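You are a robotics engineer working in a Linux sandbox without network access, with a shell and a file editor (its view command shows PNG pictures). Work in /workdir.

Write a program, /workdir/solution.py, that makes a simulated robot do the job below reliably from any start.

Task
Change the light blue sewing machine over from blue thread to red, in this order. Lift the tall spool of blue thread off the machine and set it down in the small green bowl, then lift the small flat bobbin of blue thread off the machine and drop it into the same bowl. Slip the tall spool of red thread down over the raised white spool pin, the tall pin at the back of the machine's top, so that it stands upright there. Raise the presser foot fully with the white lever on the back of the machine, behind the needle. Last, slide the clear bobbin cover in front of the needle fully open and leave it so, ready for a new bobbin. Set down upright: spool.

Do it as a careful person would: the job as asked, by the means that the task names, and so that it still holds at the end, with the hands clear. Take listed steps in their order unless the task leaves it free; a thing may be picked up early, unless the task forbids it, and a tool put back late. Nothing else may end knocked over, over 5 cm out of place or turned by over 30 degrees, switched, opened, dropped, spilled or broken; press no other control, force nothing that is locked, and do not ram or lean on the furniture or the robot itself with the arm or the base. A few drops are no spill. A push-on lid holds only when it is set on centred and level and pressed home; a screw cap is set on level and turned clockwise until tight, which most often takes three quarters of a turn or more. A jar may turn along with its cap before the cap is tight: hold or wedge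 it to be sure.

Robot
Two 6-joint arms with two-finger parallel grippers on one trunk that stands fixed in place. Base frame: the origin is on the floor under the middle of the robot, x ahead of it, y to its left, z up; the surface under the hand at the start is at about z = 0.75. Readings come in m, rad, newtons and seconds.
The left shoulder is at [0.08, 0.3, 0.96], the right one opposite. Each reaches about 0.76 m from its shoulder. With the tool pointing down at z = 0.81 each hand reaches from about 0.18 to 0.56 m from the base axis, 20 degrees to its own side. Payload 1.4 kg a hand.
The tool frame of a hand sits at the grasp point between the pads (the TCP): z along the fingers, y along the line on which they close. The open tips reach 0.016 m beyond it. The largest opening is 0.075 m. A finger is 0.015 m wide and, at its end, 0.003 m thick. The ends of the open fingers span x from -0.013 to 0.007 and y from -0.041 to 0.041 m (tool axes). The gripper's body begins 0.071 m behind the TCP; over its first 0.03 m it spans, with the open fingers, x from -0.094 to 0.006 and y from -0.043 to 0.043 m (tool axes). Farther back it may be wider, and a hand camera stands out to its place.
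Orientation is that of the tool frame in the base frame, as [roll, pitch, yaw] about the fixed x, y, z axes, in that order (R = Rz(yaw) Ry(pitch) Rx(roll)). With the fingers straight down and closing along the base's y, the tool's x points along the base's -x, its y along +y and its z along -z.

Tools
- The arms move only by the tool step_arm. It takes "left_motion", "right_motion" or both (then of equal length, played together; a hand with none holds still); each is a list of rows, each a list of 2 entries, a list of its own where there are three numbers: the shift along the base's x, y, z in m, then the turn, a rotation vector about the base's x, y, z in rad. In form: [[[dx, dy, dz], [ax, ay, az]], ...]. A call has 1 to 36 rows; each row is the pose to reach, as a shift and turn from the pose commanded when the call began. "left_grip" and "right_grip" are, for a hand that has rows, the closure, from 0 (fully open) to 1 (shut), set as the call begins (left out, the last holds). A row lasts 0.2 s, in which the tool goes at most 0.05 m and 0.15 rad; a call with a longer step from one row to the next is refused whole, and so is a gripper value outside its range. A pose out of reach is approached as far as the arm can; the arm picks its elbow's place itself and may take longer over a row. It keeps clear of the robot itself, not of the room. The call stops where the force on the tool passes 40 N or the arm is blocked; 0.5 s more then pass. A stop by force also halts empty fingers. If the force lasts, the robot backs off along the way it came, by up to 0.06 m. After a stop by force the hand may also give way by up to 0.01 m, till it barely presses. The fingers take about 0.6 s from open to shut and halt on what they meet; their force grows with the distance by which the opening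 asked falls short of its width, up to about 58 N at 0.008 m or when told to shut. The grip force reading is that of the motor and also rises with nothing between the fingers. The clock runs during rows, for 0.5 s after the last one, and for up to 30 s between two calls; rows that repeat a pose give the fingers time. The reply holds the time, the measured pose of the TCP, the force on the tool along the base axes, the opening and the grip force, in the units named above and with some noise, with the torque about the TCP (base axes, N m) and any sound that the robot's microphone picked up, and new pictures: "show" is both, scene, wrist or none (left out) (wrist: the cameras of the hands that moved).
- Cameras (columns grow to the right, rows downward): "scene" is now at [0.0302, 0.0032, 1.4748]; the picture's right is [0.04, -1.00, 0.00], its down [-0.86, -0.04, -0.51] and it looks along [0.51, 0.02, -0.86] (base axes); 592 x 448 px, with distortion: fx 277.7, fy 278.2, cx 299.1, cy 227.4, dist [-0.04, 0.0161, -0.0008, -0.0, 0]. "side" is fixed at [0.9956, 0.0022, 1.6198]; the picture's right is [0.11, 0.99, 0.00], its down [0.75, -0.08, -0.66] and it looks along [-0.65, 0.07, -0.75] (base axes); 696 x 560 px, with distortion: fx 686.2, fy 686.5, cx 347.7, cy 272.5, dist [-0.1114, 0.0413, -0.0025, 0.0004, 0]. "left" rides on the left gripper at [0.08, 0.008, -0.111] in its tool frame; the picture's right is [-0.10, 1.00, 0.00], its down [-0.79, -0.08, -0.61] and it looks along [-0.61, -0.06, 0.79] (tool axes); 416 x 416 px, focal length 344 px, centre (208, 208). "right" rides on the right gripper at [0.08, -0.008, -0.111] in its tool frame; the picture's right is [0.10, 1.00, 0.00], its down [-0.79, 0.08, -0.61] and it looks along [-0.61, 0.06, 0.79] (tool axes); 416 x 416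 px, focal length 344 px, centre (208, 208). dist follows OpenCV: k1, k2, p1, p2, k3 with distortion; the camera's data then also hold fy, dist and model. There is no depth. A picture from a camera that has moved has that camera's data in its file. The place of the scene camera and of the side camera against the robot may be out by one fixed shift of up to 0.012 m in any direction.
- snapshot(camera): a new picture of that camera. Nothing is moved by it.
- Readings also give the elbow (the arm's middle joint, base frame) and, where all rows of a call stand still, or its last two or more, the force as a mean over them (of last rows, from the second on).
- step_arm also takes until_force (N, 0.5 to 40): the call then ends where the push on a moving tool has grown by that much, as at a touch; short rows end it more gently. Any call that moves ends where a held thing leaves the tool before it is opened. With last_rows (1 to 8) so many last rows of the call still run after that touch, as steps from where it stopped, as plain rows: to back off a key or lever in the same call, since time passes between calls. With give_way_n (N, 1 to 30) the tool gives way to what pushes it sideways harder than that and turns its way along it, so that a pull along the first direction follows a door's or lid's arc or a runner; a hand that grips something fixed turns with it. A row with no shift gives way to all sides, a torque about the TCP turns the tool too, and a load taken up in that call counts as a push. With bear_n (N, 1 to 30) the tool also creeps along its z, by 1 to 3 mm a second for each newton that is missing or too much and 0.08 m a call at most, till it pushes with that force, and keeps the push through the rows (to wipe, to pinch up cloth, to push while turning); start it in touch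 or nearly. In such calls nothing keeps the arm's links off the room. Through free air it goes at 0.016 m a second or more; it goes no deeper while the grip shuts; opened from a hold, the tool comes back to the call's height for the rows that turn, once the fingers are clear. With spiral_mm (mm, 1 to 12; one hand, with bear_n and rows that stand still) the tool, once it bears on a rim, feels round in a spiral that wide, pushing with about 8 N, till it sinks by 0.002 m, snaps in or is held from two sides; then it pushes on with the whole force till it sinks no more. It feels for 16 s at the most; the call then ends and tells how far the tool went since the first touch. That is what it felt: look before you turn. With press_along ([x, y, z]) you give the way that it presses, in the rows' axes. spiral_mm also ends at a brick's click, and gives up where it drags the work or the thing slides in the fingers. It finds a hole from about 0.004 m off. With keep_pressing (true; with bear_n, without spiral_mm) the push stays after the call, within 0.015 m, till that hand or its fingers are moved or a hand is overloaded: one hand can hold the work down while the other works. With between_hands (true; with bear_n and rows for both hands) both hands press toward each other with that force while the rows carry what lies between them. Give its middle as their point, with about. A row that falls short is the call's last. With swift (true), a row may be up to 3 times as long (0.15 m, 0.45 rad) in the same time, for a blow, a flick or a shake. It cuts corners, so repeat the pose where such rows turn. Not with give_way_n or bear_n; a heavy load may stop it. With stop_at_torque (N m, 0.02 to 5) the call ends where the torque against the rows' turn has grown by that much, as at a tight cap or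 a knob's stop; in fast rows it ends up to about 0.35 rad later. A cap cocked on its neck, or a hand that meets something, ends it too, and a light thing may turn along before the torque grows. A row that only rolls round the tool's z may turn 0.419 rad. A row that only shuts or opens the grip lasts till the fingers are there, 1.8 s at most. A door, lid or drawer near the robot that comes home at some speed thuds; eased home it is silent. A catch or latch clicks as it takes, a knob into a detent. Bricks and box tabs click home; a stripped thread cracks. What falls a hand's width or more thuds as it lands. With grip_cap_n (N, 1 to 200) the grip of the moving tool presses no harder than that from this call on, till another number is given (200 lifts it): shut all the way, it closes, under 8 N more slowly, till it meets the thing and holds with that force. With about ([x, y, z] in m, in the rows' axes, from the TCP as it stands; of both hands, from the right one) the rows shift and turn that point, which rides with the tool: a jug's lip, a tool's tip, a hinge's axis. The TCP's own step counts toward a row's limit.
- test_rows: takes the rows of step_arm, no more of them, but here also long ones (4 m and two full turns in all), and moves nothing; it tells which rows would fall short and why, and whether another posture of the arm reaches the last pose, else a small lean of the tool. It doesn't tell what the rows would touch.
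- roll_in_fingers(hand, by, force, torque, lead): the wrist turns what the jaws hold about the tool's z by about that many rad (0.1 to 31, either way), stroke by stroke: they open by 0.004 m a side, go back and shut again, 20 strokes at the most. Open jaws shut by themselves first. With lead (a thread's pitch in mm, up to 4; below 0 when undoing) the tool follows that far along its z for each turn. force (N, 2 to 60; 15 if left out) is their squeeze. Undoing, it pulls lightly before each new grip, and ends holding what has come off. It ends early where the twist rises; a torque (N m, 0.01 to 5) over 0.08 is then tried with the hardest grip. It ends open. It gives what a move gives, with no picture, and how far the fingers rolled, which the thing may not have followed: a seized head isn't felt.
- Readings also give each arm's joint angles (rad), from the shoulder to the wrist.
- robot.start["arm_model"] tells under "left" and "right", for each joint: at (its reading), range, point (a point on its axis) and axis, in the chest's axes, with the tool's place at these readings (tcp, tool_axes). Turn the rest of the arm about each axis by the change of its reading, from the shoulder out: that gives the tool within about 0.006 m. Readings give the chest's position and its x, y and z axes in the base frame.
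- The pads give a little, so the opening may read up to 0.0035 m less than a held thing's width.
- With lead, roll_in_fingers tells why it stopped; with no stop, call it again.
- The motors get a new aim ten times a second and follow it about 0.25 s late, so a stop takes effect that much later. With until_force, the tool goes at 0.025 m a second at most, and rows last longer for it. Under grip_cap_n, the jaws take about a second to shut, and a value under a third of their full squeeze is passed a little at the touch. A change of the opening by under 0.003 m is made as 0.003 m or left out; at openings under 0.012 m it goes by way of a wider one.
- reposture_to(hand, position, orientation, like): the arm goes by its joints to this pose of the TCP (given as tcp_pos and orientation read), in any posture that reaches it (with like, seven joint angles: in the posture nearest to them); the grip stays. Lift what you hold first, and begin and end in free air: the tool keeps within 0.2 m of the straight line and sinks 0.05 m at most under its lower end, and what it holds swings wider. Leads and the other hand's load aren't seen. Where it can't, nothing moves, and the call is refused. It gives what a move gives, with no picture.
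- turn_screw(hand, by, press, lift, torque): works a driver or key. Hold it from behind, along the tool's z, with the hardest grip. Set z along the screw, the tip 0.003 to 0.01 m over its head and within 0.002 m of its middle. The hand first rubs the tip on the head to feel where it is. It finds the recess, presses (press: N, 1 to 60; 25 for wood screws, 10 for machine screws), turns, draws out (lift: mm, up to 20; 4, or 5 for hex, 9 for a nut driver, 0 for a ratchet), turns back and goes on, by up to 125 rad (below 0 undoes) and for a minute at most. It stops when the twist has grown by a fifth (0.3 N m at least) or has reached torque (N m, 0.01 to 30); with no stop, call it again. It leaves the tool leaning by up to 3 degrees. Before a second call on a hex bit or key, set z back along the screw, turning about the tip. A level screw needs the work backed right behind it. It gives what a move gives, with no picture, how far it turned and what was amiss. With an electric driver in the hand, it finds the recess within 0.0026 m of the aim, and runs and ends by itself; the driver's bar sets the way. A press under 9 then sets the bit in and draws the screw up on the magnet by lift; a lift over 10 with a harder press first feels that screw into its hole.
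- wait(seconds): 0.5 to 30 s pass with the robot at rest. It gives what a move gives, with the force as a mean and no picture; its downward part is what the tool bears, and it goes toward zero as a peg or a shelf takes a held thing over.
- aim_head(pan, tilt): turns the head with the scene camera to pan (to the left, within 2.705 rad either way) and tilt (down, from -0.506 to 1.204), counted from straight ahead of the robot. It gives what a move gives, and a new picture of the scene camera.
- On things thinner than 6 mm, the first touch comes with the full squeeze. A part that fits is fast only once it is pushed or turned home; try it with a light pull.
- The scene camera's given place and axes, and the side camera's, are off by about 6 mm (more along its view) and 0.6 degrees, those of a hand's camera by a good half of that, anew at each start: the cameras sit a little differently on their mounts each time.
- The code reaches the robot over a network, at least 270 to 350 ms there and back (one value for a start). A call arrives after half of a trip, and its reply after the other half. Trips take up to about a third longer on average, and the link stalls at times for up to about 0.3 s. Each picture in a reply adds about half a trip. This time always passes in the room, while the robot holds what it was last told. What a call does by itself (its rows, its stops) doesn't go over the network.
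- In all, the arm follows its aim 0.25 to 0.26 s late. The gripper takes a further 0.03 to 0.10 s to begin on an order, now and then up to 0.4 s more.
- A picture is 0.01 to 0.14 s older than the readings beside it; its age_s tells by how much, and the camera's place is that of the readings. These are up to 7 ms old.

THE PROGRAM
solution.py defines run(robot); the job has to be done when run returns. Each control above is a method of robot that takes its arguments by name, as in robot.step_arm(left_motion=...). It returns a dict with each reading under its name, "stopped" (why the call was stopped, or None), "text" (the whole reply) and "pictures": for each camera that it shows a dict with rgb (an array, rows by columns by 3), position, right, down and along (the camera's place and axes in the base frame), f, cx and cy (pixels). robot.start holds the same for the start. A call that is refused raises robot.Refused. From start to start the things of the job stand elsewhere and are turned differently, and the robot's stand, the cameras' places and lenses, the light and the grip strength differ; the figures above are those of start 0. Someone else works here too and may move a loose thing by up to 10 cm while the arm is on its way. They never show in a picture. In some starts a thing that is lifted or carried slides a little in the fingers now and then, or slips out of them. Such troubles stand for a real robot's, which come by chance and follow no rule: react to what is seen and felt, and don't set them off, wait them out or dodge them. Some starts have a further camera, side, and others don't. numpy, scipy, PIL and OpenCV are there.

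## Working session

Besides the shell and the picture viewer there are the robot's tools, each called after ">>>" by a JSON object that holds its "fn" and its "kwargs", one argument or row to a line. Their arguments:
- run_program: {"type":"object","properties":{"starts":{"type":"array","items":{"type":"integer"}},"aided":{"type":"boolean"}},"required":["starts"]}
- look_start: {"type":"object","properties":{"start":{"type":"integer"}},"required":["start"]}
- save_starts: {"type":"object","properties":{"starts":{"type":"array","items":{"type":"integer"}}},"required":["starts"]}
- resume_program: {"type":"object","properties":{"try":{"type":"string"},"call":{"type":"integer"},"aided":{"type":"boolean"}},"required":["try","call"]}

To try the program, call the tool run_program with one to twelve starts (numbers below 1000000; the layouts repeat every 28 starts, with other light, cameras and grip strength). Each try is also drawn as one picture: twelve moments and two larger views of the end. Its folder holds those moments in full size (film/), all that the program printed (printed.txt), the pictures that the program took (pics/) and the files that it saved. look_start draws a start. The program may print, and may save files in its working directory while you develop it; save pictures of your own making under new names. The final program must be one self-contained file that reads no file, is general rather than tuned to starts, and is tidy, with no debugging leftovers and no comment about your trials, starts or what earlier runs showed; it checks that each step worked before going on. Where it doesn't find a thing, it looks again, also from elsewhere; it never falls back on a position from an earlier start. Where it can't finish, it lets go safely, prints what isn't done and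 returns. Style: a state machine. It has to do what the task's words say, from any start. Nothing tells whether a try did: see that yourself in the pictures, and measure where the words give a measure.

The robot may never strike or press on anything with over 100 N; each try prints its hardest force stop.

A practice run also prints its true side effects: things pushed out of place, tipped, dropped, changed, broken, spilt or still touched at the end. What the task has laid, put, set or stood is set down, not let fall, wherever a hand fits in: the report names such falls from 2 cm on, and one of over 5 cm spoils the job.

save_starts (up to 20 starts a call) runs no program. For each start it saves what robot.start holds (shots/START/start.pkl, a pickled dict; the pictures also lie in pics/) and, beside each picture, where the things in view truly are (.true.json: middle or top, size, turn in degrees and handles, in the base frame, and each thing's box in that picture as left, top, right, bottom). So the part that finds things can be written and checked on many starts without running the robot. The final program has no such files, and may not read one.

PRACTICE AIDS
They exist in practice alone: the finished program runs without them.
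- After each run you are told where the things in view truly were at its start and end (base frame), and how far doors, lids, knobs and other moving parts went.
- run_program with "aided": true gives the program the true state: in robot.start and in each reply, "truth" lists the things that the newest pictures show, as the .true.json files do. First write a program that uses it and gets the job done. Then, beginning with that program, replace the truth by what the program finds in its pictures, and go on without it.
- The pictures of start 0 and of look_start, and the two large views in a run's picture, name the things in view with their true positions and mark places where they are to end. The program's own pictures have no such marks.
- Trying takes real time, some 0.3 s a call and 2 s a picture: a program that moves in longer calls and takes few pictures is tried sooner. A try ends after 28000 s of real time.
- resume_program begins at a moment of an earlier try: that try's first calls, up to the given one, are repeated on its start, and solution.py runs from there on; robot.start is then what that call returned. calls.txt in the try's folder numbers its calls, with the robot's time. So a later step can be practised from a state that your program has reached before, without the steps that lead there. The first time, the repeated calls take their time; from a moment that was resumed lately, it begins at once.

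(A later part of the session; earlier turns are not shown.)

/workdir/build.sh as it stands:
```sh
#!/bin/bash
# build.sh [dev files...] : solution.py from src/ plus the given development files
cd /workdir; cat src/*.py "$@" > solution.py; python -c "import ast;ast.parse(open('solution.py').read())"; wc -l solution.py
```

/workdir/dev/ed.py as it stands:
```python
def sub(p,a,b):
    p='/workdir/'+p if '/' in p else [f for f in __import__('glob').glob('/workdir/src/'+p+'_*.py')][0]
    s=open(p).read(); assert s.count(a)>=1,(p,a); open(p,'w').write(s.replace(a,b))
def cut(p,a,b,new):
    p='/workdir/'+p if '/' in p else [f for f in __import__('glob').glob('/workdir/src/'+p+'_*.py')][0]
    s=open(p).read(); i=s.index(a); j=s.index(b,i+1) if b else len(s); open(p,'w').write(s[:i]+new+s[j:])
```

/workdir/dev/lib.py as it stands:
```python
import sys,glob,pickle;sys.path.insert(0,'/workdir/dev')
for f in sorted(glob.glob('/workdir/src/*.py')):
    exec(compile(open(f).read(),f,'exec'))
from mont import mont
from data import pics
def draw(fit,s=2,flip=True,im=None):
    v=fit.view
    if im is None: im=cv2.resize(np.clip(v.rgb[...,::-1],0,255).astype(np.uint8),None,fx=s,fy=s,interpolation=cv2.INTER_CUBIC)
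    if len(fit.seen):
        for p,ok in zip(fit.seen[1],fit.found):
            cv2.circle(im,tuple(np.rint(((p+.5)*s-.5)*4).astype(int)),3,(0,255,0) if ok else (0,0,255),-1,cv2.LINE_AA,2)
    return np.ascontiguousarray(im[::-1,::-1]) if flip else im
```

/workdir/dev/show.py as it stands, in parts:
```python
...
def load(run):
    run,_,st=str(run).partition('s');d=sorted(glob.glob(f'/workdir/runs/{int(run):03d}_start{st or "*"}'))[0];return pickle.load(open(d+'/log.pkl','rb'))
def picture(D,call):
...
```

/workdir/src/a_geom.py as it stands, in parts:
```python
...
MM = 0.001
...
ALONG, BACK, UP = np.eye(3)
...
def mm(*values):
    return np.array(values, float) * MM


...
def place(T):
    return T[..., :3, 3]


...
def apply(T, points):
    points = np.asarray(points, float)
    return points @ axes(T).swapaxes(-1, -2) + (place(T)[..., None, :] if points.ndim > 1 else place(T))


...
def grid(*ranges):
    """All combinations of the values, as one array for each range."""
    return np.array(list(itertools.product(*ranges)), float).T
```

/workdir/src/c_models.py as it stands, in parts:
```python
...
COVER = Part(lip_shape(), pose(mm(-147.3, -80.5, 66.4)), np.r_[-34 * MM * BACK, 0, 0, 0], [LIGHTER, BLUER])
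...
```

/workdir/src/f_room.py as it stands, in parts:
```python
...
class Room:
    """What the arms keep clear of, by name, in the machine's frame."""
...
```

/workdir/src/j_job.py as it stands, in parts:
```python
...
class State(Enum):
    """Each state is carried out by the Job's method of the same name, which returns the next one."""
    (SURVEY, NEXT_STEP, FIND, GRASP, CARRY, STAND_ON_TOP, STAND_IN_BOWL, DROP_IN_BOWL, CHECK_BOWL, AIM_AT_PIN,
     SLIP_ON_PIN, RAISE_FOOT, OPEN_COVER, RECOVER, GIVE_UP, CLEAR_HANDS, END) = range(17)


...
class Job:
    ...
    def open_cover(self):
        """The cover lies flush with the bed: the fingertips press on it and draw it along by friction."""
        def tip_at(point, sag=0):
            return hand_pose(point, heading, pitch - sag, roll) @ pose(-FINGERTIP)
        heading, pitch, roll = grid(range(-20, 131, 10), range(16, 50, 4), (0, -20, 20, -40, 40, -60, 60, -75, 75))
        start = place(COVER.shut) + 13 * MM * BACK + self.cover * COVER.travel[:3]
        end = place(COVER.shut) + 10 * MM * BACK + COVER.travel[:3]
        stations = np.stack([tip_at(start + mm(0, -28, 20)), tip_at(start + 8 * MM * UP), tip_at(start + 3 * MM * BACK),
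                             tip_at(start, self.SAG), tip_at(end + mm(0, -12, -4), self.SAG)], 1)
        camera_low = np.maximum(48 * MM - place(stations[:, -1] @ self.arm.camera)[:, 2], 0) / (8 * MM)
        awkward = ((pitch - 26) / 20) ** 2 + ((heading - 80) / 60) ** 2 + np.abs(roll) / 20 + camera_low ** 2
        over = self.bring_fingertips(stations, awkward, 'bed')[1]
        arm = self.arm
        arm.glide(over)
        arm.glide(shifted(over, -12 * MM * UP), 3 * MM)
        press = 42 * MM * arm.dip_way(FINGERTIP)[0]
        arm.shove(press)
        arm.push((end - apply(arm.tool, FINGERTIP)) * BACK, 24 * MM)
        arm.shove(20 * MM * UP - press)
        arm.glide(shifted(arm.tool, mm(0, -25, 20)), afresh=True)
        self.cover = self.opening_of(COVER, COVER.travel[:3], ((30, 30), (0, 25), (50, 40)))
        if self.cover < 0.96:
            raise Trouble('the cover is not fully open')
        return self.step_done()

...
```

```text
truly, at the end (base frame, m): thread spool middle [0.65, -0.083, 1.008], turned 0.0 degrees; small bowl middle [0.3, -0.06, 0.773], turned -71.0 degrees; wound bobbin middle [0.67, -0.106, 0.996], turned 0.0 degrees; thread spool middle [0.686, 0.023, 0.772], turned -77.0 degrees; spool pin seat top [0.65, -0.083, 0.986], turned 0.0 degrees; presser foot lever middle [0.501, -0.041, 0.885], turned to -0.0 degrees (shut 0.0, open 55.0); bobbin cover middle [0.503, -0.175, 0.816], slid to 0.034 (shut 0.0, open 0.034); tension dial middle [0.517, -0.155, 0.954], turned to 80.0 degrees (shut 0.0, open 160.0); stitch dial middle [0.574, -0.17, 0.947], turned to 40.0 degrees (shut 0.0, open 280.0); needle bar middle [0.502, -0.101, 0.873], slid to 0.0003 (shut 0.0, open 0.022); presser foot middle [0.5, -0.088, 0.843], slid to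 -0.0 (shut 0.0, open 0.008); wound bobbin middle [0.535, -0.28, 0.756], turned 0.0 degrees; sewing machine middle [0.573, -0.114, 0.875], turned 0.0 degrees; empty bobbin middle [0.545, -0.4, 0.756], turned 0.0 degrees; winder spindle middle [0.67, -0.106, 0.995], turned to -0.0 degrees (shut 0.0, open 360.0)
truly, parts that move: presser foot lever turns from 0 (shut) to 55 (open) degrees: -0 at the start, -0 to -0 on the way, -0 at the end; bobbin cover slides from 0 (shut) to 34 (open) mm: 0 at the start, 0 to 34 on the way, 34 at the end; stitch dial turns from 0 (shut) to 280 (open) degrees: 40 at the start, 40 to 40 on the way, 40 at the end; presser foot slides from 0 (shut) to 8 (open) mm: -0 at the start, -0 to -0 on the way, -0 at the end; winder spindle turns from 0 (shut) to 360 (open) degrees: -0 at the start, -0 to -0 on the way, -0 at the end; power switch slides from 0 (shut) to 10 (open) mm: -0 at the start, -0 to -0 on the way, -0 at the end; handwheel turns from 0 (shut) to 360 (open) degrees: -0 at the start, -0 to -0 on the way, -0 at the end; tension dial turns from 0 (shut) to 160 (open) degrees: 80 at the start, 80 to 80 on the way, 80 at the end

start 678: the program ran to its end; ended at 122 s after 51 calls; force stops 0; side effects: none; picture: runs/041_start678/film.png
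truly, at the start (base frame, m): thread spool middle [0.65, -0.083, 1.008], turned 0.0 degrees; small bowl middle [0.406, -0.252, 0.773], turned -3.0 degrees; wound bobbin middle [0.67, -0.106, 0.996], turned 0.0 degrees; thread spool middle [0.669, -0.001, 0.772], turned 4.0 degrees; spool pin seat top [0.65, -0.083, 0.986], turned 0.0 degrees; presser foot lever middle [0.501, -0.041, 0.885], turned to -0.0 degrees (shut 0.0, open 55.0); wound bobbin middle [0.535, -0.28, 0.756], turned 0.0 degrees; empty bobbin middle [0.545, -0.4, 0.756], turned 0.0 degrees; stitch dial middle [0.574, -0.17, 0.947], turned to 40.0 degrees (shut 0.0, open 280.0); presser foot middle [0.5, -0.088, 0.843], slid to -0.0 (shut 0.0, open 0.008); sewing machine middle [0.573, -0.113, 0.875], turned 0.0 degrees; accessory drawer middle [0.615, -0.135, 0.767], slid to 0.0 (shut 0.0, open 0.06); dotted cotton patch middle [0.602, -0.536, 0.751], its own corners [[0.539, -0.624, 0.751], [0.667, -0.618, 0.751], [0.662, -0.451, 0.751], [0.535, -0.458, 0.752]], 100% lying open; winder spindle middle [0.67, -0.106, 0.995], turned to -0.0 degrees (shut 0.0, open 360.0); power switch middle [0.713, -0.141, 0.853], slid to -0.0 (shut 0.0, open 0.01); spool pin middle [0.65, -0.083, 1.01], slid to 0.032 (shut 0.0, open 0.032)
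truly, at the end (base frame, m): thread spool middle [0.65, -0.083, 1.008], turned 0.0 degrees; small bowl middle [0.406, -0.252, 0.773], turned -3.0 degrees; wound bobbin middle [0.67, -0.106, 0.996], turned 0.0 degrees; thread spool middle [0.669, -0.001, 0.772], turned 4.0 degrees; spool pin seat top [0.65, -0.083, 0.986], turned 0.0 degrees; presser foot lever middle [0.501, -0.041, 0.885], turned to -0.0 degrees (shut 0.0, open 55.0); bobbin cover middle [0.503, -0.174, 0.816], slid to 0.0335 (shut 0.0, open 0.034); tension dial middle [0.517, -0.155, 0.954], turned to 80.0 degrees (shut 0.0, open 160.0); stitch dial middle [0.574, -0.17, 0.947], turned to 40.0 degrees (shut 0.0, open 280.0); needle bar middle [0.502, -0.101, 0.873], slid to 0.0004 (shut 0.0, open 0.022); presser foot middle [0.5, -0.088, 0.843], slid to -0.0 (shut 0.0, open 0.008); wound bobbin middle [0.535, -0.28, 0.756], turned 0.0 degrees; sewing machine middle [0.573, -0.114, 0.875], turned 0.0 degrees; empty bobbin middle [0.545, -0.4, 0.756], turned 0.0 degrees; spool pin middle [0.65, -0.083, 1.01], slid to 0.032 (shut 0.0, open 0.032); winder spindle middle [0.67, -0.106, 0.995], turned to -0.0 degrees (shut 0.0, open 360.0)
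truly, parts that move: presser foot lever turns from 0 (shut) to 55 (open) degrees: -0 at the start, -0 to -0 on the way, -0 at the end; stitch dial turns from 0 (shut) to 280 (open) degrees: 40 at the start, 40 to 40 on the way, 40 at the end; presser foot slides from 0 (shut) to 8 (open) mm: -0 at the start, -0 to -0 on the way, -0 at the end; accessory drawer slides from 0 (shut) to 60 (open) mm: 0 at the start, 0 to 0 on the way, 0 at the end; winder spindle turns from 0 (shut) to 360 (open) degrees: -0 at the start, -0 to -0 on the way, -0 at the end; power switch slides from 0 (shut) to 10 (open) mm: -0 at the start, -0 to -0 on the way, -0 at the end; spool pin slides from 0 (shut) to 32 (open) mm: 32 at the start, 32 to 32 on the way, 32 at the end; handwheel turns from 0 (shut) to 360 (open) degrees: -0 at the start, -0 to -0 on the way, -0 at the end

start 681: the program ran to its end; ended at 123 s after 51 calls; force stops 0; side effects: none; picture: runs/041_start681/film.png
truly, at the start (base frame, m): thread spool middle [0.65, -0.033, 1.008], turned 0.0 degrees; small bowl middle [0.332, -0.178, 0.773], turned -52.0 degrees; wound bobbin middle [0.67, -0.056, 0.996], turned 0.0 degrees; thread spool middle [0.691, 0.018, 0.772], turned -174.0 degrees; spool pin seat top [0.65, -0.033, 0.986], turned 0.0 degrees; presser foot lever middle [0.501, 0.009, 0.885], turned to -0.0 degrees (shut 0.0, open 55.0); bobbin cover middle [0.503, -0.091, 0.816], slid to 0.0 (shut 0.0, open 0.034); empty bobbin middle [0.545, -0.35, 0.756], turned 0.0 degrees; wound bobbin middle [0.535, -0.23, 0.756], turned 0.0 degrees; tension dial middle [0.517, -0.104, 0.954], turned to 80.0 degrees (shut 0.0, open 160.0); stitch dial middle [0.574, -0.12, 0.947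], turned to 40.0 degrees (shut 0.0, open 280.0); presser foot middle [0.5, -0.038, 0.843], slid to -0.0 (shut 0.0, open 0.008); dotted cotton patch middle [0.602, -0.486, 0.751], its own corners [[0.539, -0.574, 0.751], [0.667, -0.568, 0.751], [0.662, -0.401, 0.751], [0.535, -0.408, 0.752]], 100% lying open; sewing machine middle [0.573, -0.063, 0.875], turned 0.0 degrees; reverse lever middle [0.655, -0.113, 0.851], slid to -0.0 (shut 0.0, open 0.012); accessory drawer middle [0.615, -0.085, 0.767], slid to 0.0 (shut 0.0, open 0.06)
truly, at the end (base frame, m): thread spool middle [0.65, -0.033, 1.008], turned 0.0 degrees; small bowl middle [0.332, -0.178, 0.773], turned -52.0 degrees; wound bobbin middle [0.67, -0.056, 0.996], turned 0.0 degrees; thread spool middle [0.691, 0.018, 0.772], turned -174.0 degrees; spool pin seat top [0.65, -0.033, 0.986], turned 0.0 degrees; presser foot lever middle [0.501, 0.009, 0.885], turned to -0.0 degrees (shut 0.0, open 55.0); bobbin cover middle [0.503, -0.125, 0.816], slid to 0.034 (shut 0.0, open 0.034); tension dial middle [0.517, -0.105, 0.954], turned to 80.0 degrees (shut 0.0, open 160.0); stitch dial middle [0.574, -0.12, 0.947], turned to 40.0 degrees (shut 0.0, open 280.0); needle bar middle [0.502, -0.051, 0.873], slid to 0.0004 (shut 0.0, open 0.022); wound bobbin middle [0.535, -0.23, 0.756], turned 0.0 degrees; empty bobbin middle [0.545, -0.35, 0.756], turned 0.0 degrees; presser foot middle [0.5, -0.038, 0.843], slid to -0.0 (shut 0.0, open 0.008); sewing machine middle [0.573, -0.064, 0.875], turned 0.0 degrees
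truly, parts that move: presser foot lever turns from 0 (shut) to 55 (open) degrees: -0 at the start, -0 to -0 on the way, -0 at the end; bobbin cover slides from 0 (shut) to 34 (open) mm: 0 at the start, 0 to 34 on the way, 34 at the end; tension dial turns from 0 (shut) to 160 (open) degrees: 80 at the start, 80 to 80 on the way, 80 at the end; stitch dial turns from 0 (shut) to 280 (open) degrees: 40 at the start, 40 to 40 on the way, 40 at the end; presser foot slides from 0 (shut) to 8 (open) mm: -0 at the start, -0 to -0 on the way, -0 at the end; reverse lever slides from 0 (shut) to 12 (open) mm: -0 at the start, -0 to -0 on the way, -0 at the end; accessory drawer slides from 0 (shut) to 60 (open) mm: 0 at the start, 0 to 0 on the way, 0 at the end; handwheel turns from 0 (shut) to 360 (open) degrees: -0 at the start, -0 to -0 on the way, -0 at the end

start 685: the program ran to its end; ended at 120 s after 50 calls; force stops 0; side effects: none; picture: runs/041_start685/film.png
truly, at the start (base frame, m): thread spool middle [0.65, 0.017, 1.008], turned 0.0 degrees; small bowl middle [0.388, -0.155, 0.773], turned 13.0 degrees; wound bobbin middle [0.67, -0.006, 0.996], turned 0.0 degrees; thread spool middle [0.67, 0.152, 0.772], turned -98.0 degrees; spool pin seat top [0.65, 0.017, 0.986], turned 0.0 degrees; presser foot lever middle [0.501, 0.059, 0.885], turned to -0.0 degrees (shut 0.0, open 55.0); bobbin cover middle [0.503, -0.041, 0.816], slid to 0.0 (shut 0.0, open 0.034); empty bobbin middle [0.545, -0.3, 0.756], turned 0.0 degrees; wound bobbin middle [0.535, -0.18, 0.756], turned 0.0 degrees; tension dial middle [0.517, -0.054, 0.954], turned to 80.0 degrees (shut 0.0, open 160.0); dotted cotton patch middle [0.602, -0.436, 0.751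], its own corners [[0.539, -0.524, 0.751], [0.667, -0.518, 0.751], [0.662, -0.351, 0.751], [0.535, -0.358, 0.752]], 100% lying open; stitch dial middle [0.574, -0.07, 0.947], turned to 40.0 degrees (shut 0.0, open 280.0); presser foot middle [0.5, 0.012, 0.843], slid to -0.0 (shut 0.0, open 0.008); sewing machine middle [0.573, -0.013, 0.875], turned 0.0 degrees; thread spool middle [0.725, -0.29, 0.772], turned 0.0 degrees; reverse lever middle [0.655, -0.063, 0.851], slid to -0.0 (shut 0.0, open 0.012)
truly, at the end (base frame, m): thread spool middle [0.65, 0.017, 1.008], turned 0.0 degrees; small bowl middle [0.388, -0.155, 0.773], turned 13.0 degrees; wound bobbin middle [0.67, -0.006, 0.996], turned 0.0 degrees; thread spool middle [0.67, 0.152, 0.772], turned -98.0 degrees; spool pin seat top [0.65, 0.017, 0.986], turned 0.0 degrees; presser foot lever middle [0.501, 0.059, 0.885], turned to -0.0 degrees (shut 0.0, open 55.0); bobbin cover middle [0.503, -0.075, 0.816], slid to 0.0337 (shut 0.0, open 0.034); tension dial middle [0.517, -0.055, 0.954], turned to 80.0 degrees (shut 0.0, open 160.0); stitch dial middle [0.574, -0.07, 0.947], turned to 40.0 degrees (shut 0.0, open 280.0); empty bobbin middle [0.545, -0.3, 0.756], turned 0.0 degrees; wound bobbin middle [0.535, -0.18, 0.756], turned 0.0 degrees; needle bar middle [0.502, -0.001, 0.873], slid to 0.0003 (shut 0.0, open 0.022); presser foot middle [0.5, 0.012, 0.843], slid to -0.0 (shut 0.0, open 0.008)
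truly, parts that move: presser foot lever turns from 0 (shut) to 55 (open) degrees: -0 at the start, -0 to -0 on the way, -0 at the end; bobbin cover slides from 0 (shut) to 34 (open) mm: 0 at the start, 0 to 34 on the way, 33.7 at the end; tension dial turns from 0 (shut) to 160 (open) degrees: 80 at the start, 80 to 80 on the way, 80 at the end; stitch dial turns from 0 (shut) to 280 (open) degrees: 40 at the start, 40 to 40 on the way, 40 at the end; presser foot slides from 0 (shut) to 8 (open) mm: -0 at the start, -0 to -0 on the way, -0 at the end; reverse lever slides from 0 (shut) to 12 (open) mm: -0 at the start, -0 to -0 on the way, -0 at the end; handwheel turns from 0 (shut) to 360 (open) degrees: -0 at the start, -0 to -0 on the way, -0 at the end; accessory drawer slides from 0 (shut) to 60 (open) mm: 0 at the start, 0 to 0 on the way, 0 at the end

start 686: the program ran to its end; ended at 130 s after 51 calls; force stops 0; side effects: none; picture: runs/041_start686/film.png
truly, at the start (base frame, m): thread spool middle [0.7, 0.017, 1.008], turned 0.0 degrees; small bowl middle [0.383, -0.085, 0.773], turned 98.0 degrees; wound bobbin middle [0.72, -0.006, 0.996], turned 0.0 degrees; thread spool middle [0.739, 0.143, 0.772], turned 23.0 degrees; spool pin seat top [0.7, 0.017, 0.986], turned 0.0 degrees; presser foot lever middle [0.551, 0.059, 0.885], turned to -0.0 degrees (shut 0.0, open 55.0); bobbin cover middle [0.553, -0.041, 0.816], slid to 0.0 (shut 0.0, open 0.034); empty bobbin middle [0.595, -0.3, 0.756], turned 0.0 degrees; wound bobbin middle [0.585, -0.18, 0.756], turned 0.0 degrees; dotted cotton patch middle [0.652, -0.436, 0.751], its own corners [[0.589, -0.524, 0.751], [0.717, -0.518, 0.751], [0.712, -0.351, 0.751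], [0.585, -0.358, 0.752]], 100% lying open; stitch dial middle [0.624, -0.07, 0.947], turned to 40.0 degrees (shut 0.0, open 280.0); presser foot middle [0.55, 0.012, 0.843], slid to -0.0 (shut 0.0, open 0.008); sewing machine middle [0.623, -0.013, 0.875], turned 0.0 degrees; thread spool middle [0.775, -0.29, 0.772], turned 0.0 degrees; button middle [0.65, -0.61, 0.752], turned 160.0 degrees; power switch middle [0.763, -0.041, 0.853], slid to -0.0 (shut 0.0, open 0.01)
truly, at the end (base frame, m): thread spool middle [0.7, 0.017, 1.008], turned 0.0 degrees; small bowl middle [0.383, -0.085, 0.773], turned 98.0 degrees; wound bobbin middle [0.72, -0.006, 0.996], turned 0.0 degrees; thread spool middle [0.739, 0.143, 0.772], turned 23.0 degrees; spool pin seat top [0.7, 0.017, 0.986], turned 0.0 degrees; presser foot lever middle [0.551, 0.059, 0.885], turned to -0.0 degrees (shut 0.0, open 55.0); bobbin cover middle [0.553, -0.075, 0.816], slid to 0.034 (shut 0.0, open 0.034); tension dial middle [0.567, -0.055, 0.954], turned to 80.0 degrees (shut 0.0, open 160.0); stitch dial middle [0.624, -0.07, 0.947], turned to 40.0 degrees (shut 0.0, open 280.0); empty bobbin middle [0.595, -0.3, 0.756], turned 0.0 degrees; wound bobbin middle [0.585, -0.18, 0.756], turned 0.0 degrees; presser foot middle [0.55, 0.012, 0.843], slid to -0.0 (shut 0.0, open 0.008)
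truly, parts that move: presser foot lever turns from 0 (shut) to 55 (open) degrees: -0 at the start, -0 to -0 on the way, -0 at the end; bobbin cover slides from 0 (shut) to 34 (open) mm: 0 at the start, 0 to 34 on the way, 34 at the end; stitch dial turns from 0 (shut) to 280 (open) degrees: 40 at the start, 40 to 40 on the way, 40 at the end; presser foot slides from 0 (shut) to 8 (open) mm: -0 at the start, -0 to -0 on the way, -0 at the end; power switch slides from 0 (shut) to 10 (open) mm: -0 at the start, -0 to -0 on the way, -0 at the end; winder spindle turns from 0 (shut) to 360 (open) degrees: -0 at the start, -0 to -0 on the way, -0 at the end; handwheel turns from 0 (shut) to 360 (open) degrees: -0 at the start, -0 to -0 on the way, -0 at the end; tension dial turns from 0 (shut) to 160 (open) degrees: 80 at the start, 80 to 80 on the way, 80 at the end

start 688: the program ran to its end; ended at 125 s after 50 calls; force stops 0; side effects: none; picture: runs/041_start688/film.png
truly, at the start (base frame, m): thread spool middle [0.65, -0.083, 1.008], turned 0.0 degrees; small bowl middle [0.337, -0.112, 0.773], turned -92.0 degrees; wound bobbin middle [0.67, -0.106, 0.996], turned 0.0 degrees; thread spool middle [0.71, 0.055, 0.772], turned -80.0 degrees; spool pin seat top [0.65, -0.083, 0.986], turned 0.0 degrees; presser foot lever middle [0.501, -0.041, 0.885], turned to -0.0 degrees (shut 0.0, open 55.0); bobbin cover middle [0.503, -0.141, 0.816], slid to 0.0 (shut 0.0, open 0.034); wound bobbin middle [0.535, -0.28, 0.756], turned 0.0 degrees; stitch dial middle [0.574, -0.17, 0.947], turned to 40.0 degrees (shut 0.0, open 280.0); presser foot middle [0.5, -0.088, 0.843], slid to -0.0 (shut 0.0, open 0.008); sewing machine middle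 [0.573, -0.113, 0.875], turned 0.0 degrees; dotted cotton patch middle [0.602, -0.536, 0.751], its own corners [[0.539, -0.624, 0.751], [0.667, -0.618, 0.751], [0.662, -0.451, 0.751], [0.535, -0.458, 0.752]], 100% lying open; winder spindle middle [0.67, -0.106, 0.995], turned to -0.0 degrees (shut 0.0, open 360.0); power switch middle [0.713, -0.141, 0.853], slid to -0.0 (shut 0.0, open 0.01); thread spool middle [0.725, -0.39, 0.772], turned 0.0 degrees; pedal plug middle [0.718, -0.135, 0.809], turned 90.0 degrees
truly, at the end (base frame, m): thread spool middle [0.65, -0.083, 1.008], turned 0.0 degrees; small bowl middle [0.337, -0.112, 0.773], turned -92.0 degrees; wound bobbin middle [0.67, -0.106, 0.996], turned 0.0 degrees; thread spool middle [0.71, 0.055, 0.772], turned -80.0 degrees; spool pin seat top [0.65, -0.083, 0.986], turned 0.0 degrees; presser foot lever middle [0.501, -0.041, 0.885], turned to -0.0 degrees (shut 0.0, open 55.0); bobbin cover middle [0.503, -0.175, 0.816], slid to 0.034 (shut 0.0, open 0.034); tension dial middle [0.517, -0.155, 0.954], turned to 80.0 degrees (shut 0.0, open 160.0); stitch dial middle [0.574, -0.17, 0.947], turned to 40.0 degrees (shut 0.0, open 280.0); needle bar middle [0.502, -0.101, 0.873], slid to 0.0004 (shut 0.0, open 0.022); presser foot middle [0.5, -0.088, 0.843], slid to -0.0 (shut 0.0, open 0.008); wound bobbin middle [0.535, -0.28, 0.756], turned 0.0 degrees; sewing machine middle [0.573, -0.114, 0.875], turned 0.0 degrees; empty bobbin middle [0.545, -0.4, 0.756], turned 0.0 degrees; winder spindle middle [0.67, -0.106, 0.995], turned to -0.0 degrees (shut 0.0, open 360.0); reverse lever middle [0.655, -0.163, 0.851], slid to -0.0 (shut 0.0, open 0.012)
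truly, parts that move: presser foot lever turns from 0 (shut) to 55 (open) degrees: -0 at the start, -0 to -0 on the way, -0 at the end; bobbin cover slides from 0 (shut) to 34 (open) mm: 0 at the start, 0 to 34 on the way, 34 at the end; stitch dial turns from 0 (shut) to 280 (open) degrees: 40 at the start, 40 to 40 on the way, 40 at the end; presser foot slides from 0 (shut) to 8 (open) mm: -0 at the start, -0 to -0 on the way, -0 at the end; winder spindle turns from 0 (shut) to 360 (open) degrees: -0 at the start, -0 to -0 on the way, -0 at the end; power switch slides from 0 (shut) to 10 (open) mm: -0 at the start, -0 to -0 on the way, -0 at the end; handwheel turns from 0 (shut) to 360 (open) degrees: -0 at the start, -0 to -0 on the way, -0 at the end; tension dial turns from 0 (shut) to 160 (open) degrees: 80 at the start, 80 to 80 on the way, 80 at the end

start 692: the program ran to its end; ended at 127 s after 51 calls; force stops 0; side effects: none; picture: runs/041_start692/film.png
truly, at the start (base frame, m): thread spool middle [0.7, -0.033, 1.008], turned 0.0 degrees; small bowl middle [0.337, -0.227, 0.773], turned 165.0 degrees; wound bobbin middle [0.72, -0.056, 0.996], turned 0.0 degrees; thread spool middle [0.741, 0.046, 0.772], turned 154.0 degrees; spool pin seat top [0.7, -0.033, 0.986], turned 0.0 degrees; presser foot lever middle [0.551, 0.009, 0.885], turned to -0.0 degrees (shut 0.0, open 55.0); bobbin cover middle [0.553, -0.091, 0.816], slid to 0.0 (shut 0.0, open 0.034); wound bobbin middle [0.585, -0.23, 0.756], turned 0.0 degrees; empty bobbin middle [0.595, -0.35, 0.756], turned 0.0 degrees; stitch dial middle [0.624, -0.12, 0.947], turned to 40.0 degrees (shut 0.0, open 280.0); presser foot middle [0.55, -0.038, 0.843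], slid to -0.0 (shut 0.0, open 0.008); sewing machine middle [0.623, -0.063, 0.875], turned 0.0 degrees; dotted cotton patch middle [0.652, -0.486, 0.751], its own corners [[0.589, -0.574, 0.751], [0.717, -0.568, 0.751], [0.712, -0.401, 0.751], [0.585, -0.408, 0.752]], 100% lying open; thread spool middle [0.775, -0.34, 0.772], turned 0.0 degrees; winder spindle middle [0.72, -0.056, 0.995], turned to -0.0 degrees (shut 0.0, open 360.0); pedal plug middle [0.768, -0.085, 0.809], turned 90.0 degrees
truly, at the end (base frame, m): thread spool middle [0.7, -0.033, 1.008], turned 0.0 degrees; small bowl middle [0.337, -0.227, 0.773], turned 165.0 degrees; wound bobbin middle [0.72, -0.056, 0.996], turned 0.0 degrees; thread spool middle [0.741, 0.046, 0.772], turned 154.0 degrees; spool pin seat top [0.7, -0.033, 0.986], turned 0.0 degrees; presser foot lever middle [0.551, 0.009, 0.885], turned to -0.0 degrees (shut 0.0, open 55.0); bobbin cover middle [0.553, -0.125, 0.816], slid to 0.0337 (shut 0.0, open 0.034); tension dial middle [0.567, -0.105, 0.954], turned to 80.0 degrees (shut 0.0, open 160.0); stitch dial middle [0.624, -0.12, 0.947], turned to 40.0 degrees (shut 0.0, open 280.0); needle bar middle [0.552, -0.051, 0.873], slid to 0.0004 (shut 0.0, open 0.022); presser foot middle [0.55, -0.038, 0.843], slid to -0.0 (shut 0.0, open 0.008); wound bobbin middle [0.585, -0.23, 0.756], turned 0.0 degrees; empty bobbin middle [0.595, -0.35, 0.756], turned 0.0 degrees
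truly, parts that move: presser foot lever turns from 0 (shut) to 55 (open) degrees: -0 at the start, -0 to -0 on the way, -0 at the end; bobbin cover slides from 0 (shut) to 34 (open) mm: 0 at the start, 0 to 34 on the way, 33.7 at the end; stitch dial turns from 0 (shut) to 280 (open) degrees: 40 at the start, 40 to 40 on the way, 40 at the end; presser foot slides from 0 (shut) to 8 (open) mm: -0 at the start, -0 to -0 on the way, -0 at the end; winder spindle turns from 0 (shut) to 360 (open) degrees: -0 at the start, -0 to -0 on the way, -0 at the end; handwheel turns from 0 (shut) to 360 (open) degrees: -0 at the start, -0 to -0 on the way, -0 at the end; tension dial turns from 0 (shut) to 160 (open) degrees: 80 at the start, 80 to 80 on the way, 80 at the end; reverse lever slides from 0 (shut) to 12 (open) mm: -0 at the start, -0 to -0 on the way, -0 at the end

start 697: the program ran to its end; ended at 124 s after 50 calls; force stops 0; side effects: none; picture: runs/041_start697/film.png
truly, at the start (base frame, m): thread spool middle [0.65, -0.083, 1.008], turned 0.0 degrees; small bowl middle [0.362, -0.246, 0.773], turned 85.0 degrees; wound bobbin middle [0.67, -0.106, 0.996], turned 0.0 degrees; thread spool middle [0.679, 0.021, 0.772], turned -10.0 degrees; spool pin seat top [0.65, -0.083, 0.986], turned 0.0 degrees; presser foot lever middle [0.501, -0.041, 0.885], turned to -0.0 degrees (shut 0.0, open 55.0); bobbin cover middle [0.503, -0.141, 0.816], slid to 0.0 (shut 0.0, open 0.034); wound bobbin middle [0.535, -0.28, 0.756], turned 0.0 degrees; empty bobbin middle [0.545, -0.4, 0.756], turned 0.0 degrees; stitch dial middle [0.574, -0.17, 0.947], turned to 40.0 degrees (shut 0.0, open 280.0); presser foot middle [0.5, -0.088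, 0.843], slid to -0.0 (shut 0.0, open 0.008); sewing machine middle [0.573, -0.113, 0.875], turned 0.0 degrees; dotted cotton patch middle [0.602, -0.536, 0.751], its own corners [[0.539, -0.624, 0.751], [0.667, -0.618, 0.751], [0.662, -0.451, 0.751], [0.535, -0.458, 0.752]], 100% lying open; winder spindle middle [0.67, -0.106, 0.995], turned to -0.0 degrees (shut 0.0, open 360.0); thread spool middle [0.725, -0.39, 0.772], turned 0.0 degrees; pedal plug middle [0.718, -0.135, 0.809], turned 90.0 degrees
truly, at the end (base frame, m): thread spool middle [0.65, -0.083, 1.008], turned 0.0 degrees; small bowl middle [0.362, -0.246, 0.773], turned 85.0 degrees; wound bobbin middle [0.67, -0.106, 0.996], turned 0.0 degrees; thread spool middle [0.679, 0.021, 0.772], turned -10.0 degrees; spool pin seat top [0.65, -0.083, 0.986], turned 0.0 degrees; presser foot lever middle [0.501, -0.041, 0.885], turned to -0.0 degrees (shut 0.0, open 55.0); bobbin cover middle [0.503, -0.175, 0.816], slid to 0.0336 (shut 0.0, open 0.034); tension dial middle [0.517, -0.155, 0.954], turned to 80.0 degrees (shut 0.0, open 160.0); stitch dial middle [0.574, -0.17, 0.947], turned to 40.0 degrees (shut 0.0, open 280.0); needle bar middle [0.502, -0.101, 0.873], slid to 0.0003 (shut 0.0, open 0.022); presser foot middle [0.5, -0.088, 0.843], slid to -0.0 (shut 0.0, open 0.008); wound bobbin middle [0.535, -0.28, 0.756], turned 0.0 degrees; sewing machine middle [0.573, -0.114, 0.875], turned 0.0 degrees; empty bobbin middle [0.545, -0.4, 0.756], turned 0.0 degrees; winder spindle middle [0.67, -0.106, 0.995], turned to 0.0 degrees (shut 0.0, open 360.0); reverse lever middle [0.655, -0.163, 0.851], slid to -0.0 (shut 0.0, open 0.012)
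truly, parts that move: presser foot lever turns from 0 (shut) to 55 (open) degrees: -0 at the start, -0 to -0 on the way, -0 at the end; bobbin cover slides from 0 (shut) to 34 (open) mm: 0 at the start, 0 to 34 on the way, 33.6 at the end; stitch dial turns from 0 (shut) to 280 (open) degrees: 40 at the start, 40 to 40 on the way, 40 at the end; presser foot slides from 0 (shut) to 8 (open) mm: -0 at the start, -0 to -0 on the way, -0 at the end; winder spindle turns from 0 (shut) to 360 (open) degrees: -0 at the start, -0 to -0 on the way, 0 at the end; handwheel turns from 0 (shut) to 360 (open) degrees: -0 at the start, -0 to -0 on the way, -0 at the end; tension dial turns from 0 (shut) to 160 (open) degrees: 80 at the start, 80 to 80 on the way, 80 at the end; reverse lever slides from 0 (shut) to 12 (open) mm: -0 at the start, -0 to -0 on the way, -0 at the end

start 699: the program ran to its end; ended at 129 s after 51 calls; force stops 0; side effects: none; picture: runs/041_start699/film.png
truly, at the start (base frame, m): thread spool middle [0.7, 0.017, 1.008], turned 0.0 degrees; small bowl middle [0.363, -0.027, 0.773], turned 137.0 degrees; wound bobbin middle [0.72, -0.006, 0.996], turned 0.0 degrees; thread spool middle [0.753, 0.088, 0.772], turned -93.0 degrees; spool pin seat top [0.7, 0.017, 0.986], turned 0.0 degrees; presser foot lever middle [0.551, 0.059, 0.885], turned to -0.0 degrees (shut 0.0, open 55.0); bobbin cover middle [0.553, -0.041, 0.816], slid to 0.0 (shut 0.0, open 0.034); empty bobbin middle [0.595, -0.3, 0.756], turned 0.0 degrees; wound bobbin middle [0.585, -0.18, 0.756], turned 0.0 degrees; dotted cotton patch middle [0.652, -0.436, 0.751], its own corners [[0.589, -0.524, 0.751], [0.717, -0.518, 0.751], [0.712, -0.351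, 0.751], [0.585, -0.358, 0.752]], 100% lying open; presser foot middle [0.55, 0.012, 0.843], slid to -0.0 (shut 0.0, open 0.008); stitch dial middle [0.624, -0.07, 0.947], turned to 40.0 degrees (shut 0.0, open 280.0); sewing machine middle [0.623, -0.013, 0.875], turned 0.0 degrees; thread spool middle [0.775, -0.29, 0.772], turned 0.0 degrees; button middle [0.65, -0.61, 0.752], turned 160.0 degrees
truly, at the end (base frame, m): thread spool middle [0.7, 0.017, 1.008], turned 0.0 degrees; small bowl middle [0.363, -0.027, 0.773], turned 137.0 degrees; wound bobbin middle [0.72, -0.006, 0.996], turned 0.0 degrees; thread spool middle [0.753, 0.088, 0.772], turned -93.0 degrees; spool pin seat top [0.7, 0.017, 0.986], turned 0.0 degrees; presser foot lever middle [0.551, 0.059, 0.885], turned to -0.0 degrees (shut 0.0, open 55.0); bobbin cover middle [0.553, -0.074, 0.816], slid to 0.0335 (shut 0.0, open 0.034); tension dial middle [0.567, -0.055, 0.954], turned to 80.0 degrees (shut 0.0, open 160.0); stitch dial middle [0.624, -0.07, 0.947], turned to 40.0 degrees (shut 0.0, open 280.0); empty bobbin middle [0.595, -0.3, 0.756], turned 0.0 degrees; wound bobbin middle [0.585, -0.18, 0.756], turned 0.0 degrees
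truly, parts that move: presser foot lever turns from 0 (shut) to 55 (open) degrees: -0 at the start, -0 to -0 on the way, -0 at the end; bobbin cover slides from 0 (shut) to 34 (open) mm: 0 at the start, 0 to 34 on the way, 33.5 at the end; presser foot slides from 0 (shut) to 8 (open) mm: -0 at the start, -0 to -0 on the way, -0 at the end; stitch dial turns from 0 (shut) to 280 (open) degrees: 40 at the start, 40 to 40 on the way, 40 at the end; winder spindle turns from 0 (shut) to 360 (open) degrees: -0 at the start, -0 to -0 on the way, -0 at the end; handwheel turns from 0 (shut) to 360 (open) degrees: -0 at the start, -0 to -0 on the way, -0 at the end; power switch slides from 0 (shut) to 10 (open) mm: -0 at the start, -0 to -0 on the way, -0 at the end; tension dial turns from 0 (shut) to 160 (open) degrees: 80 at the start, 80 to 80 on the way, 80 at the end
```

```bash
cd /workdir; cd dev; python camlow.py 41; grep -h "opening" ../runs/041_start*/out.txt | cut -c1-110
```

```text
start672 r ok 180 h80 p28 r17 low 15 [-145  -64   68] [-132  -55   65] [-133  -98   65] [0, 0, 0, 31, 34, 34, 34, 34] 1
start673 r ok 171 h57 p27 r36 low 21 [-146  -67   67] [-140  -61   63] [-139  -98   62] [0, 0, 0, 34, 34, 34, 34, 34] 1
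start676 l ok 116 h10 p24 r53 low 48 [-146  -65   68] [-142  -66   65] [-142  -66   65] [0, 0, 0, 24, 34, 34, 34, 34] 1
start677 r ok 146 h50 p28 r35 low 22 [-145  -67   68] [-134  -60   65] [-133  -97   66] [0, 0, 0, 34, 34, 34, 34, 34] 1
start678 r ok 172 h60 p36 r45 low 61 [-147  -66   68] [-143  -61   63] [-141  -99   62] [0, 0, 0, 34, 34, 34, 34, 34] 1
start681 r ok 216 h68 p27 r35 low 24 [-146  -68   67] [-138  -60   64] [-140 -104   65] [0, 0, 0, 34, 34, 34, 34, 34] 1
start685 r ok 176 h60 p36 r44 low 60 [-143  -67   68] [-135  -59   65] [-134  -97   64] [0, 0, 0, 34, 34, 34, 34, 34] 1
start686 r ok 225 h70 p28 r34 low 25 [-146  -65   68] [-138  -59   64] [-136  -99   64] [0, 0, 0, 31, 34, 34, 34, 34] 1
start688 r ok 149 h50 p28 r34 low 20 [-145  -66   68] [-135  -59   64] [-135  -98   65] [0, 0, 0, 34, 34, 34, 34, 34] 1
start692 r ok 187 h58 p27 r36 low 26 [-145  -65   67] [-137  -59   66] [-136  -98   66] [0, 0, 0, 34, 34, 34, 34, 34] 1
start697 r ok 202 h50 p32 r48 low 51 [-146  -65   69] [-139  -57   66] [-138  -94   66] [0, 0, 0, 34, 34, 34, 34, 34] 1
start699 r ok 180 h60 p28 r35 low 20 [-144  -66   68] [-136  -60   64] [-136 -102   63] [0, 0, 0, 34, 34, 34, 34, 34] 1
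    opening 1.0 [('presser foot lever', -0.0), ('bobbin cover', 0.0335)]
    opening 1.0 [('presser foot lever', -0.0), ('bobbin cover', 0.0337)]
    opening None [('presser foot lever', -0.0), ('bobbin cover', 0.034)]
    opening 1.0 [('presser foot lever', -0.0), ('bobbin cover', 0.034)]
    opening 1.0166666666666666 [('presser foot lever', -0.0), ('bobbin cover', 0.034)]
    opening 1.0 [('presser foot lever', -0.0), ('bobbin cover', 0.0335)]
    opening 1.0 [('presser foot lever', -0.0), ('bobbin cover', 0.034)]
    opening 1.0 [('presser foot lever', -0.0), ('bobbin cover', 0.0337)]
    opening 1.0333333333333332 [('presser foot lever', -0.0), ('bobbin cover', 0.034)]
    opening 1.0166666666666666 [('presser foot lever', -0.0), ('bobbin cover', 0.034)]
    opening 1.0 [('presser foot lever', -0.0), ('bobbin cover', 0.0337)]
    opening 1.0 [('presser foot lever', -0.0), ('bobbin cover', 0.0336)]
    opening 1.0 [('presser foot lever', -0.0), ('bobbin cover', 0.0335)]
```

```bash
cd /workdir/dev; cat > /tmp/t.py <<'EOF'
from ed import *
sub('j','start = place(COVER.shut) + 13 * MM * BACK + self.cover','start = place(COVER.shut) + mm(-5, 13, 0) + self.cover')
sub('j','end = place(COVER.shut) + 10 * MM * BACK + COVER','end = place(COVER.shut) + mm(-5, 10, 0) + COVER')
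from show import *
import re
for d in sorted(glob.glob('/workdir/runs/03[48]_start*')+glob.glob('/workdir/runs/040_start*')):
    if not os.path.exists(d+'/log.pkl'): continue
    D=pickle.load(open(d+'/log.pkl','rb'))
    txt=open(d+'/out.txt').read()
    states=[(int(b),a) for a,b in re.findall(r'== (\w+) #(\d+)',txt)]
    room=Room(D['base']);out=[]
    for V in D['views']:
        st=[a for b,a in states if b<V['call']][-1]
        if st=='OPEN_COVER': continue
        cube=apply(V['tool']@V['mount'],grid((-12.5,12.5),(-12.5,12.5),(-25,0)).T*MM)
        for n,f in room.solids.items():
            if n!='clutter':
                c=f(cube).min()*1e3
                if c<7: out.append('%s#%d %s %.0f'%(st[:6],V['call'],n,c))
    if out: print(d[-12:],out)
EOF
python < /tmp/t.py
```

```text
034_start100 ['GRASP#67 stitch dial 7', 'GRASP#69 stitch dial 6']
034_start101 ['GRASP#99 table 6']
034_start103 ['GRASP#123 table 7']
034_start104 ['GRASP#132 table 3', 'GRASP#134 table 4']
034_start105 ['GRASP#44 top 5', 'GRASP#46 top 5', 'GRASP#69 stitch dial 7', 'GRASP#71 stitch dial 6', 'GRASP#73 stitch dial 5', 'CARRY#76 stitch dial 6']
034_start106 ['GRASP#88 stitch dial 6', 'GRASP#90 stitch dial 6', 'CARRY#93 stitch dial 5']
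/034_start99 ['GRASP#43 top 5', 'GRASP#45 top 2', 'GRASP#47 top 3', 'GRASP#70 stitch dial 3', 'GRASP#72 stitch dial 4', 'CARRY#75 stitch dial 4']
038_start118 ['GRASP#65 stitch dial 7', 'GRASP#67 stitch dial 6', 'GRASP#69 stitch dial 7']
038_start128 ['GRASP#45 top 6', 'GRASP#68 stitch dial 6', 'GRASP#70 stitch dial 6', 'CARRY#73 stitch dial 5']
038_start132 ['GRASP#103 stitch dial 4', 'GRASP#105 stitch dial 6', 'CARRY#108 stitch dial 6', 'GRASP#130 table 6', 'GRASP#132 table 6']
038_start133 ['GRASP#42 top 6', 'GRASP#44 top 4', 'GRASP#46 top 4', 'GRASP#100 table 6']
038_start135 ['CARRY#93 stitch dial 4']
038_start136 ['GRASP#70 stitch dial 3', 'GRASP#72 stitch dial 3', 'GRASP#74 stitch dial 3', 'CARRY#77 stitch dial 2']
038_start137 ['GRASP#42 top 7']
038_start139 ['CARRY#97 stitch dial 5']
038_start141 ['GRASP#44 top 7']
040_start644 ['CARRY#73 stitch dial 4']
040_start646 ['GRASP#45 top 4', 'GRASP#47 top 6']
040_start647 ['GRASP#46 top 3', 'CARRY#72 stitch dial 7', 'GRASP#96 table 4']
040_start649 ['GRASP#102 stitch dial 5', 'GRASP#104 stitch dial 7', 'CARRY#107 stitch dial 6']
040_start650 ['GRASP#46 top 6', 'GRASP#69 stitch dial 7', 'CARRY#72 stitch dial 7', 'GRASP#96 table 7']
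040_start651 ['CARRY#100 stitch dial 5']
040_start653 ['GRASP#95 stitch dial 7', 'CARRY#102 stitch dial 7', 'GRASP#127 table 2', 'GRASP#129 table 5']
040_start655 ['CARRY#72 stitch dial 6']
```

```bash
cd /workdir; ./build.sh; cp solution.py good042.py; awk 'length>120' solution.py | wc -l; grep -n -i "truth\|pickle\|open(\|debug\|todo" solution.py | head; sed -n 1,32p solution.py
```

```text
1994 solution.py
0
"""Change a sewing machine over from blue thread to red.

The arms' readings are some degrees off, so each arm is calibrated against the machine itself: a model of the
machine's edges is fitted to the hand camera's pictures. All work is planned in the machine's frame, whose origin lies
on the table under the spool pin, with x toward the handwheel, y toward the machine's back and z up.
The job itself is the state machine at the end of the file.
"""
import itertools
from collections import Counter, namedtuple
from enum import Enum

import cv2
import numpy as np
from numpy.lib.stride_tricks import sliding_window_view
from scipy.ndimage import gaussian_filter1d
from scipy.spatial.transform import Rotation

MM = 0.001
DEGREE = np.pi / 180
ALONG, BACK, UP = np.eye(3)


# ---------------------------------------------------------------- geometry
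# A pose is a 4x4 matrix. A twist is (shift, turn) about the origin of its frame. Most helpers also take stacks.

def mm(*values):
    return np.array(values, float) * MM


def length(v):
    return np.sqrt(dot(v, v))
```

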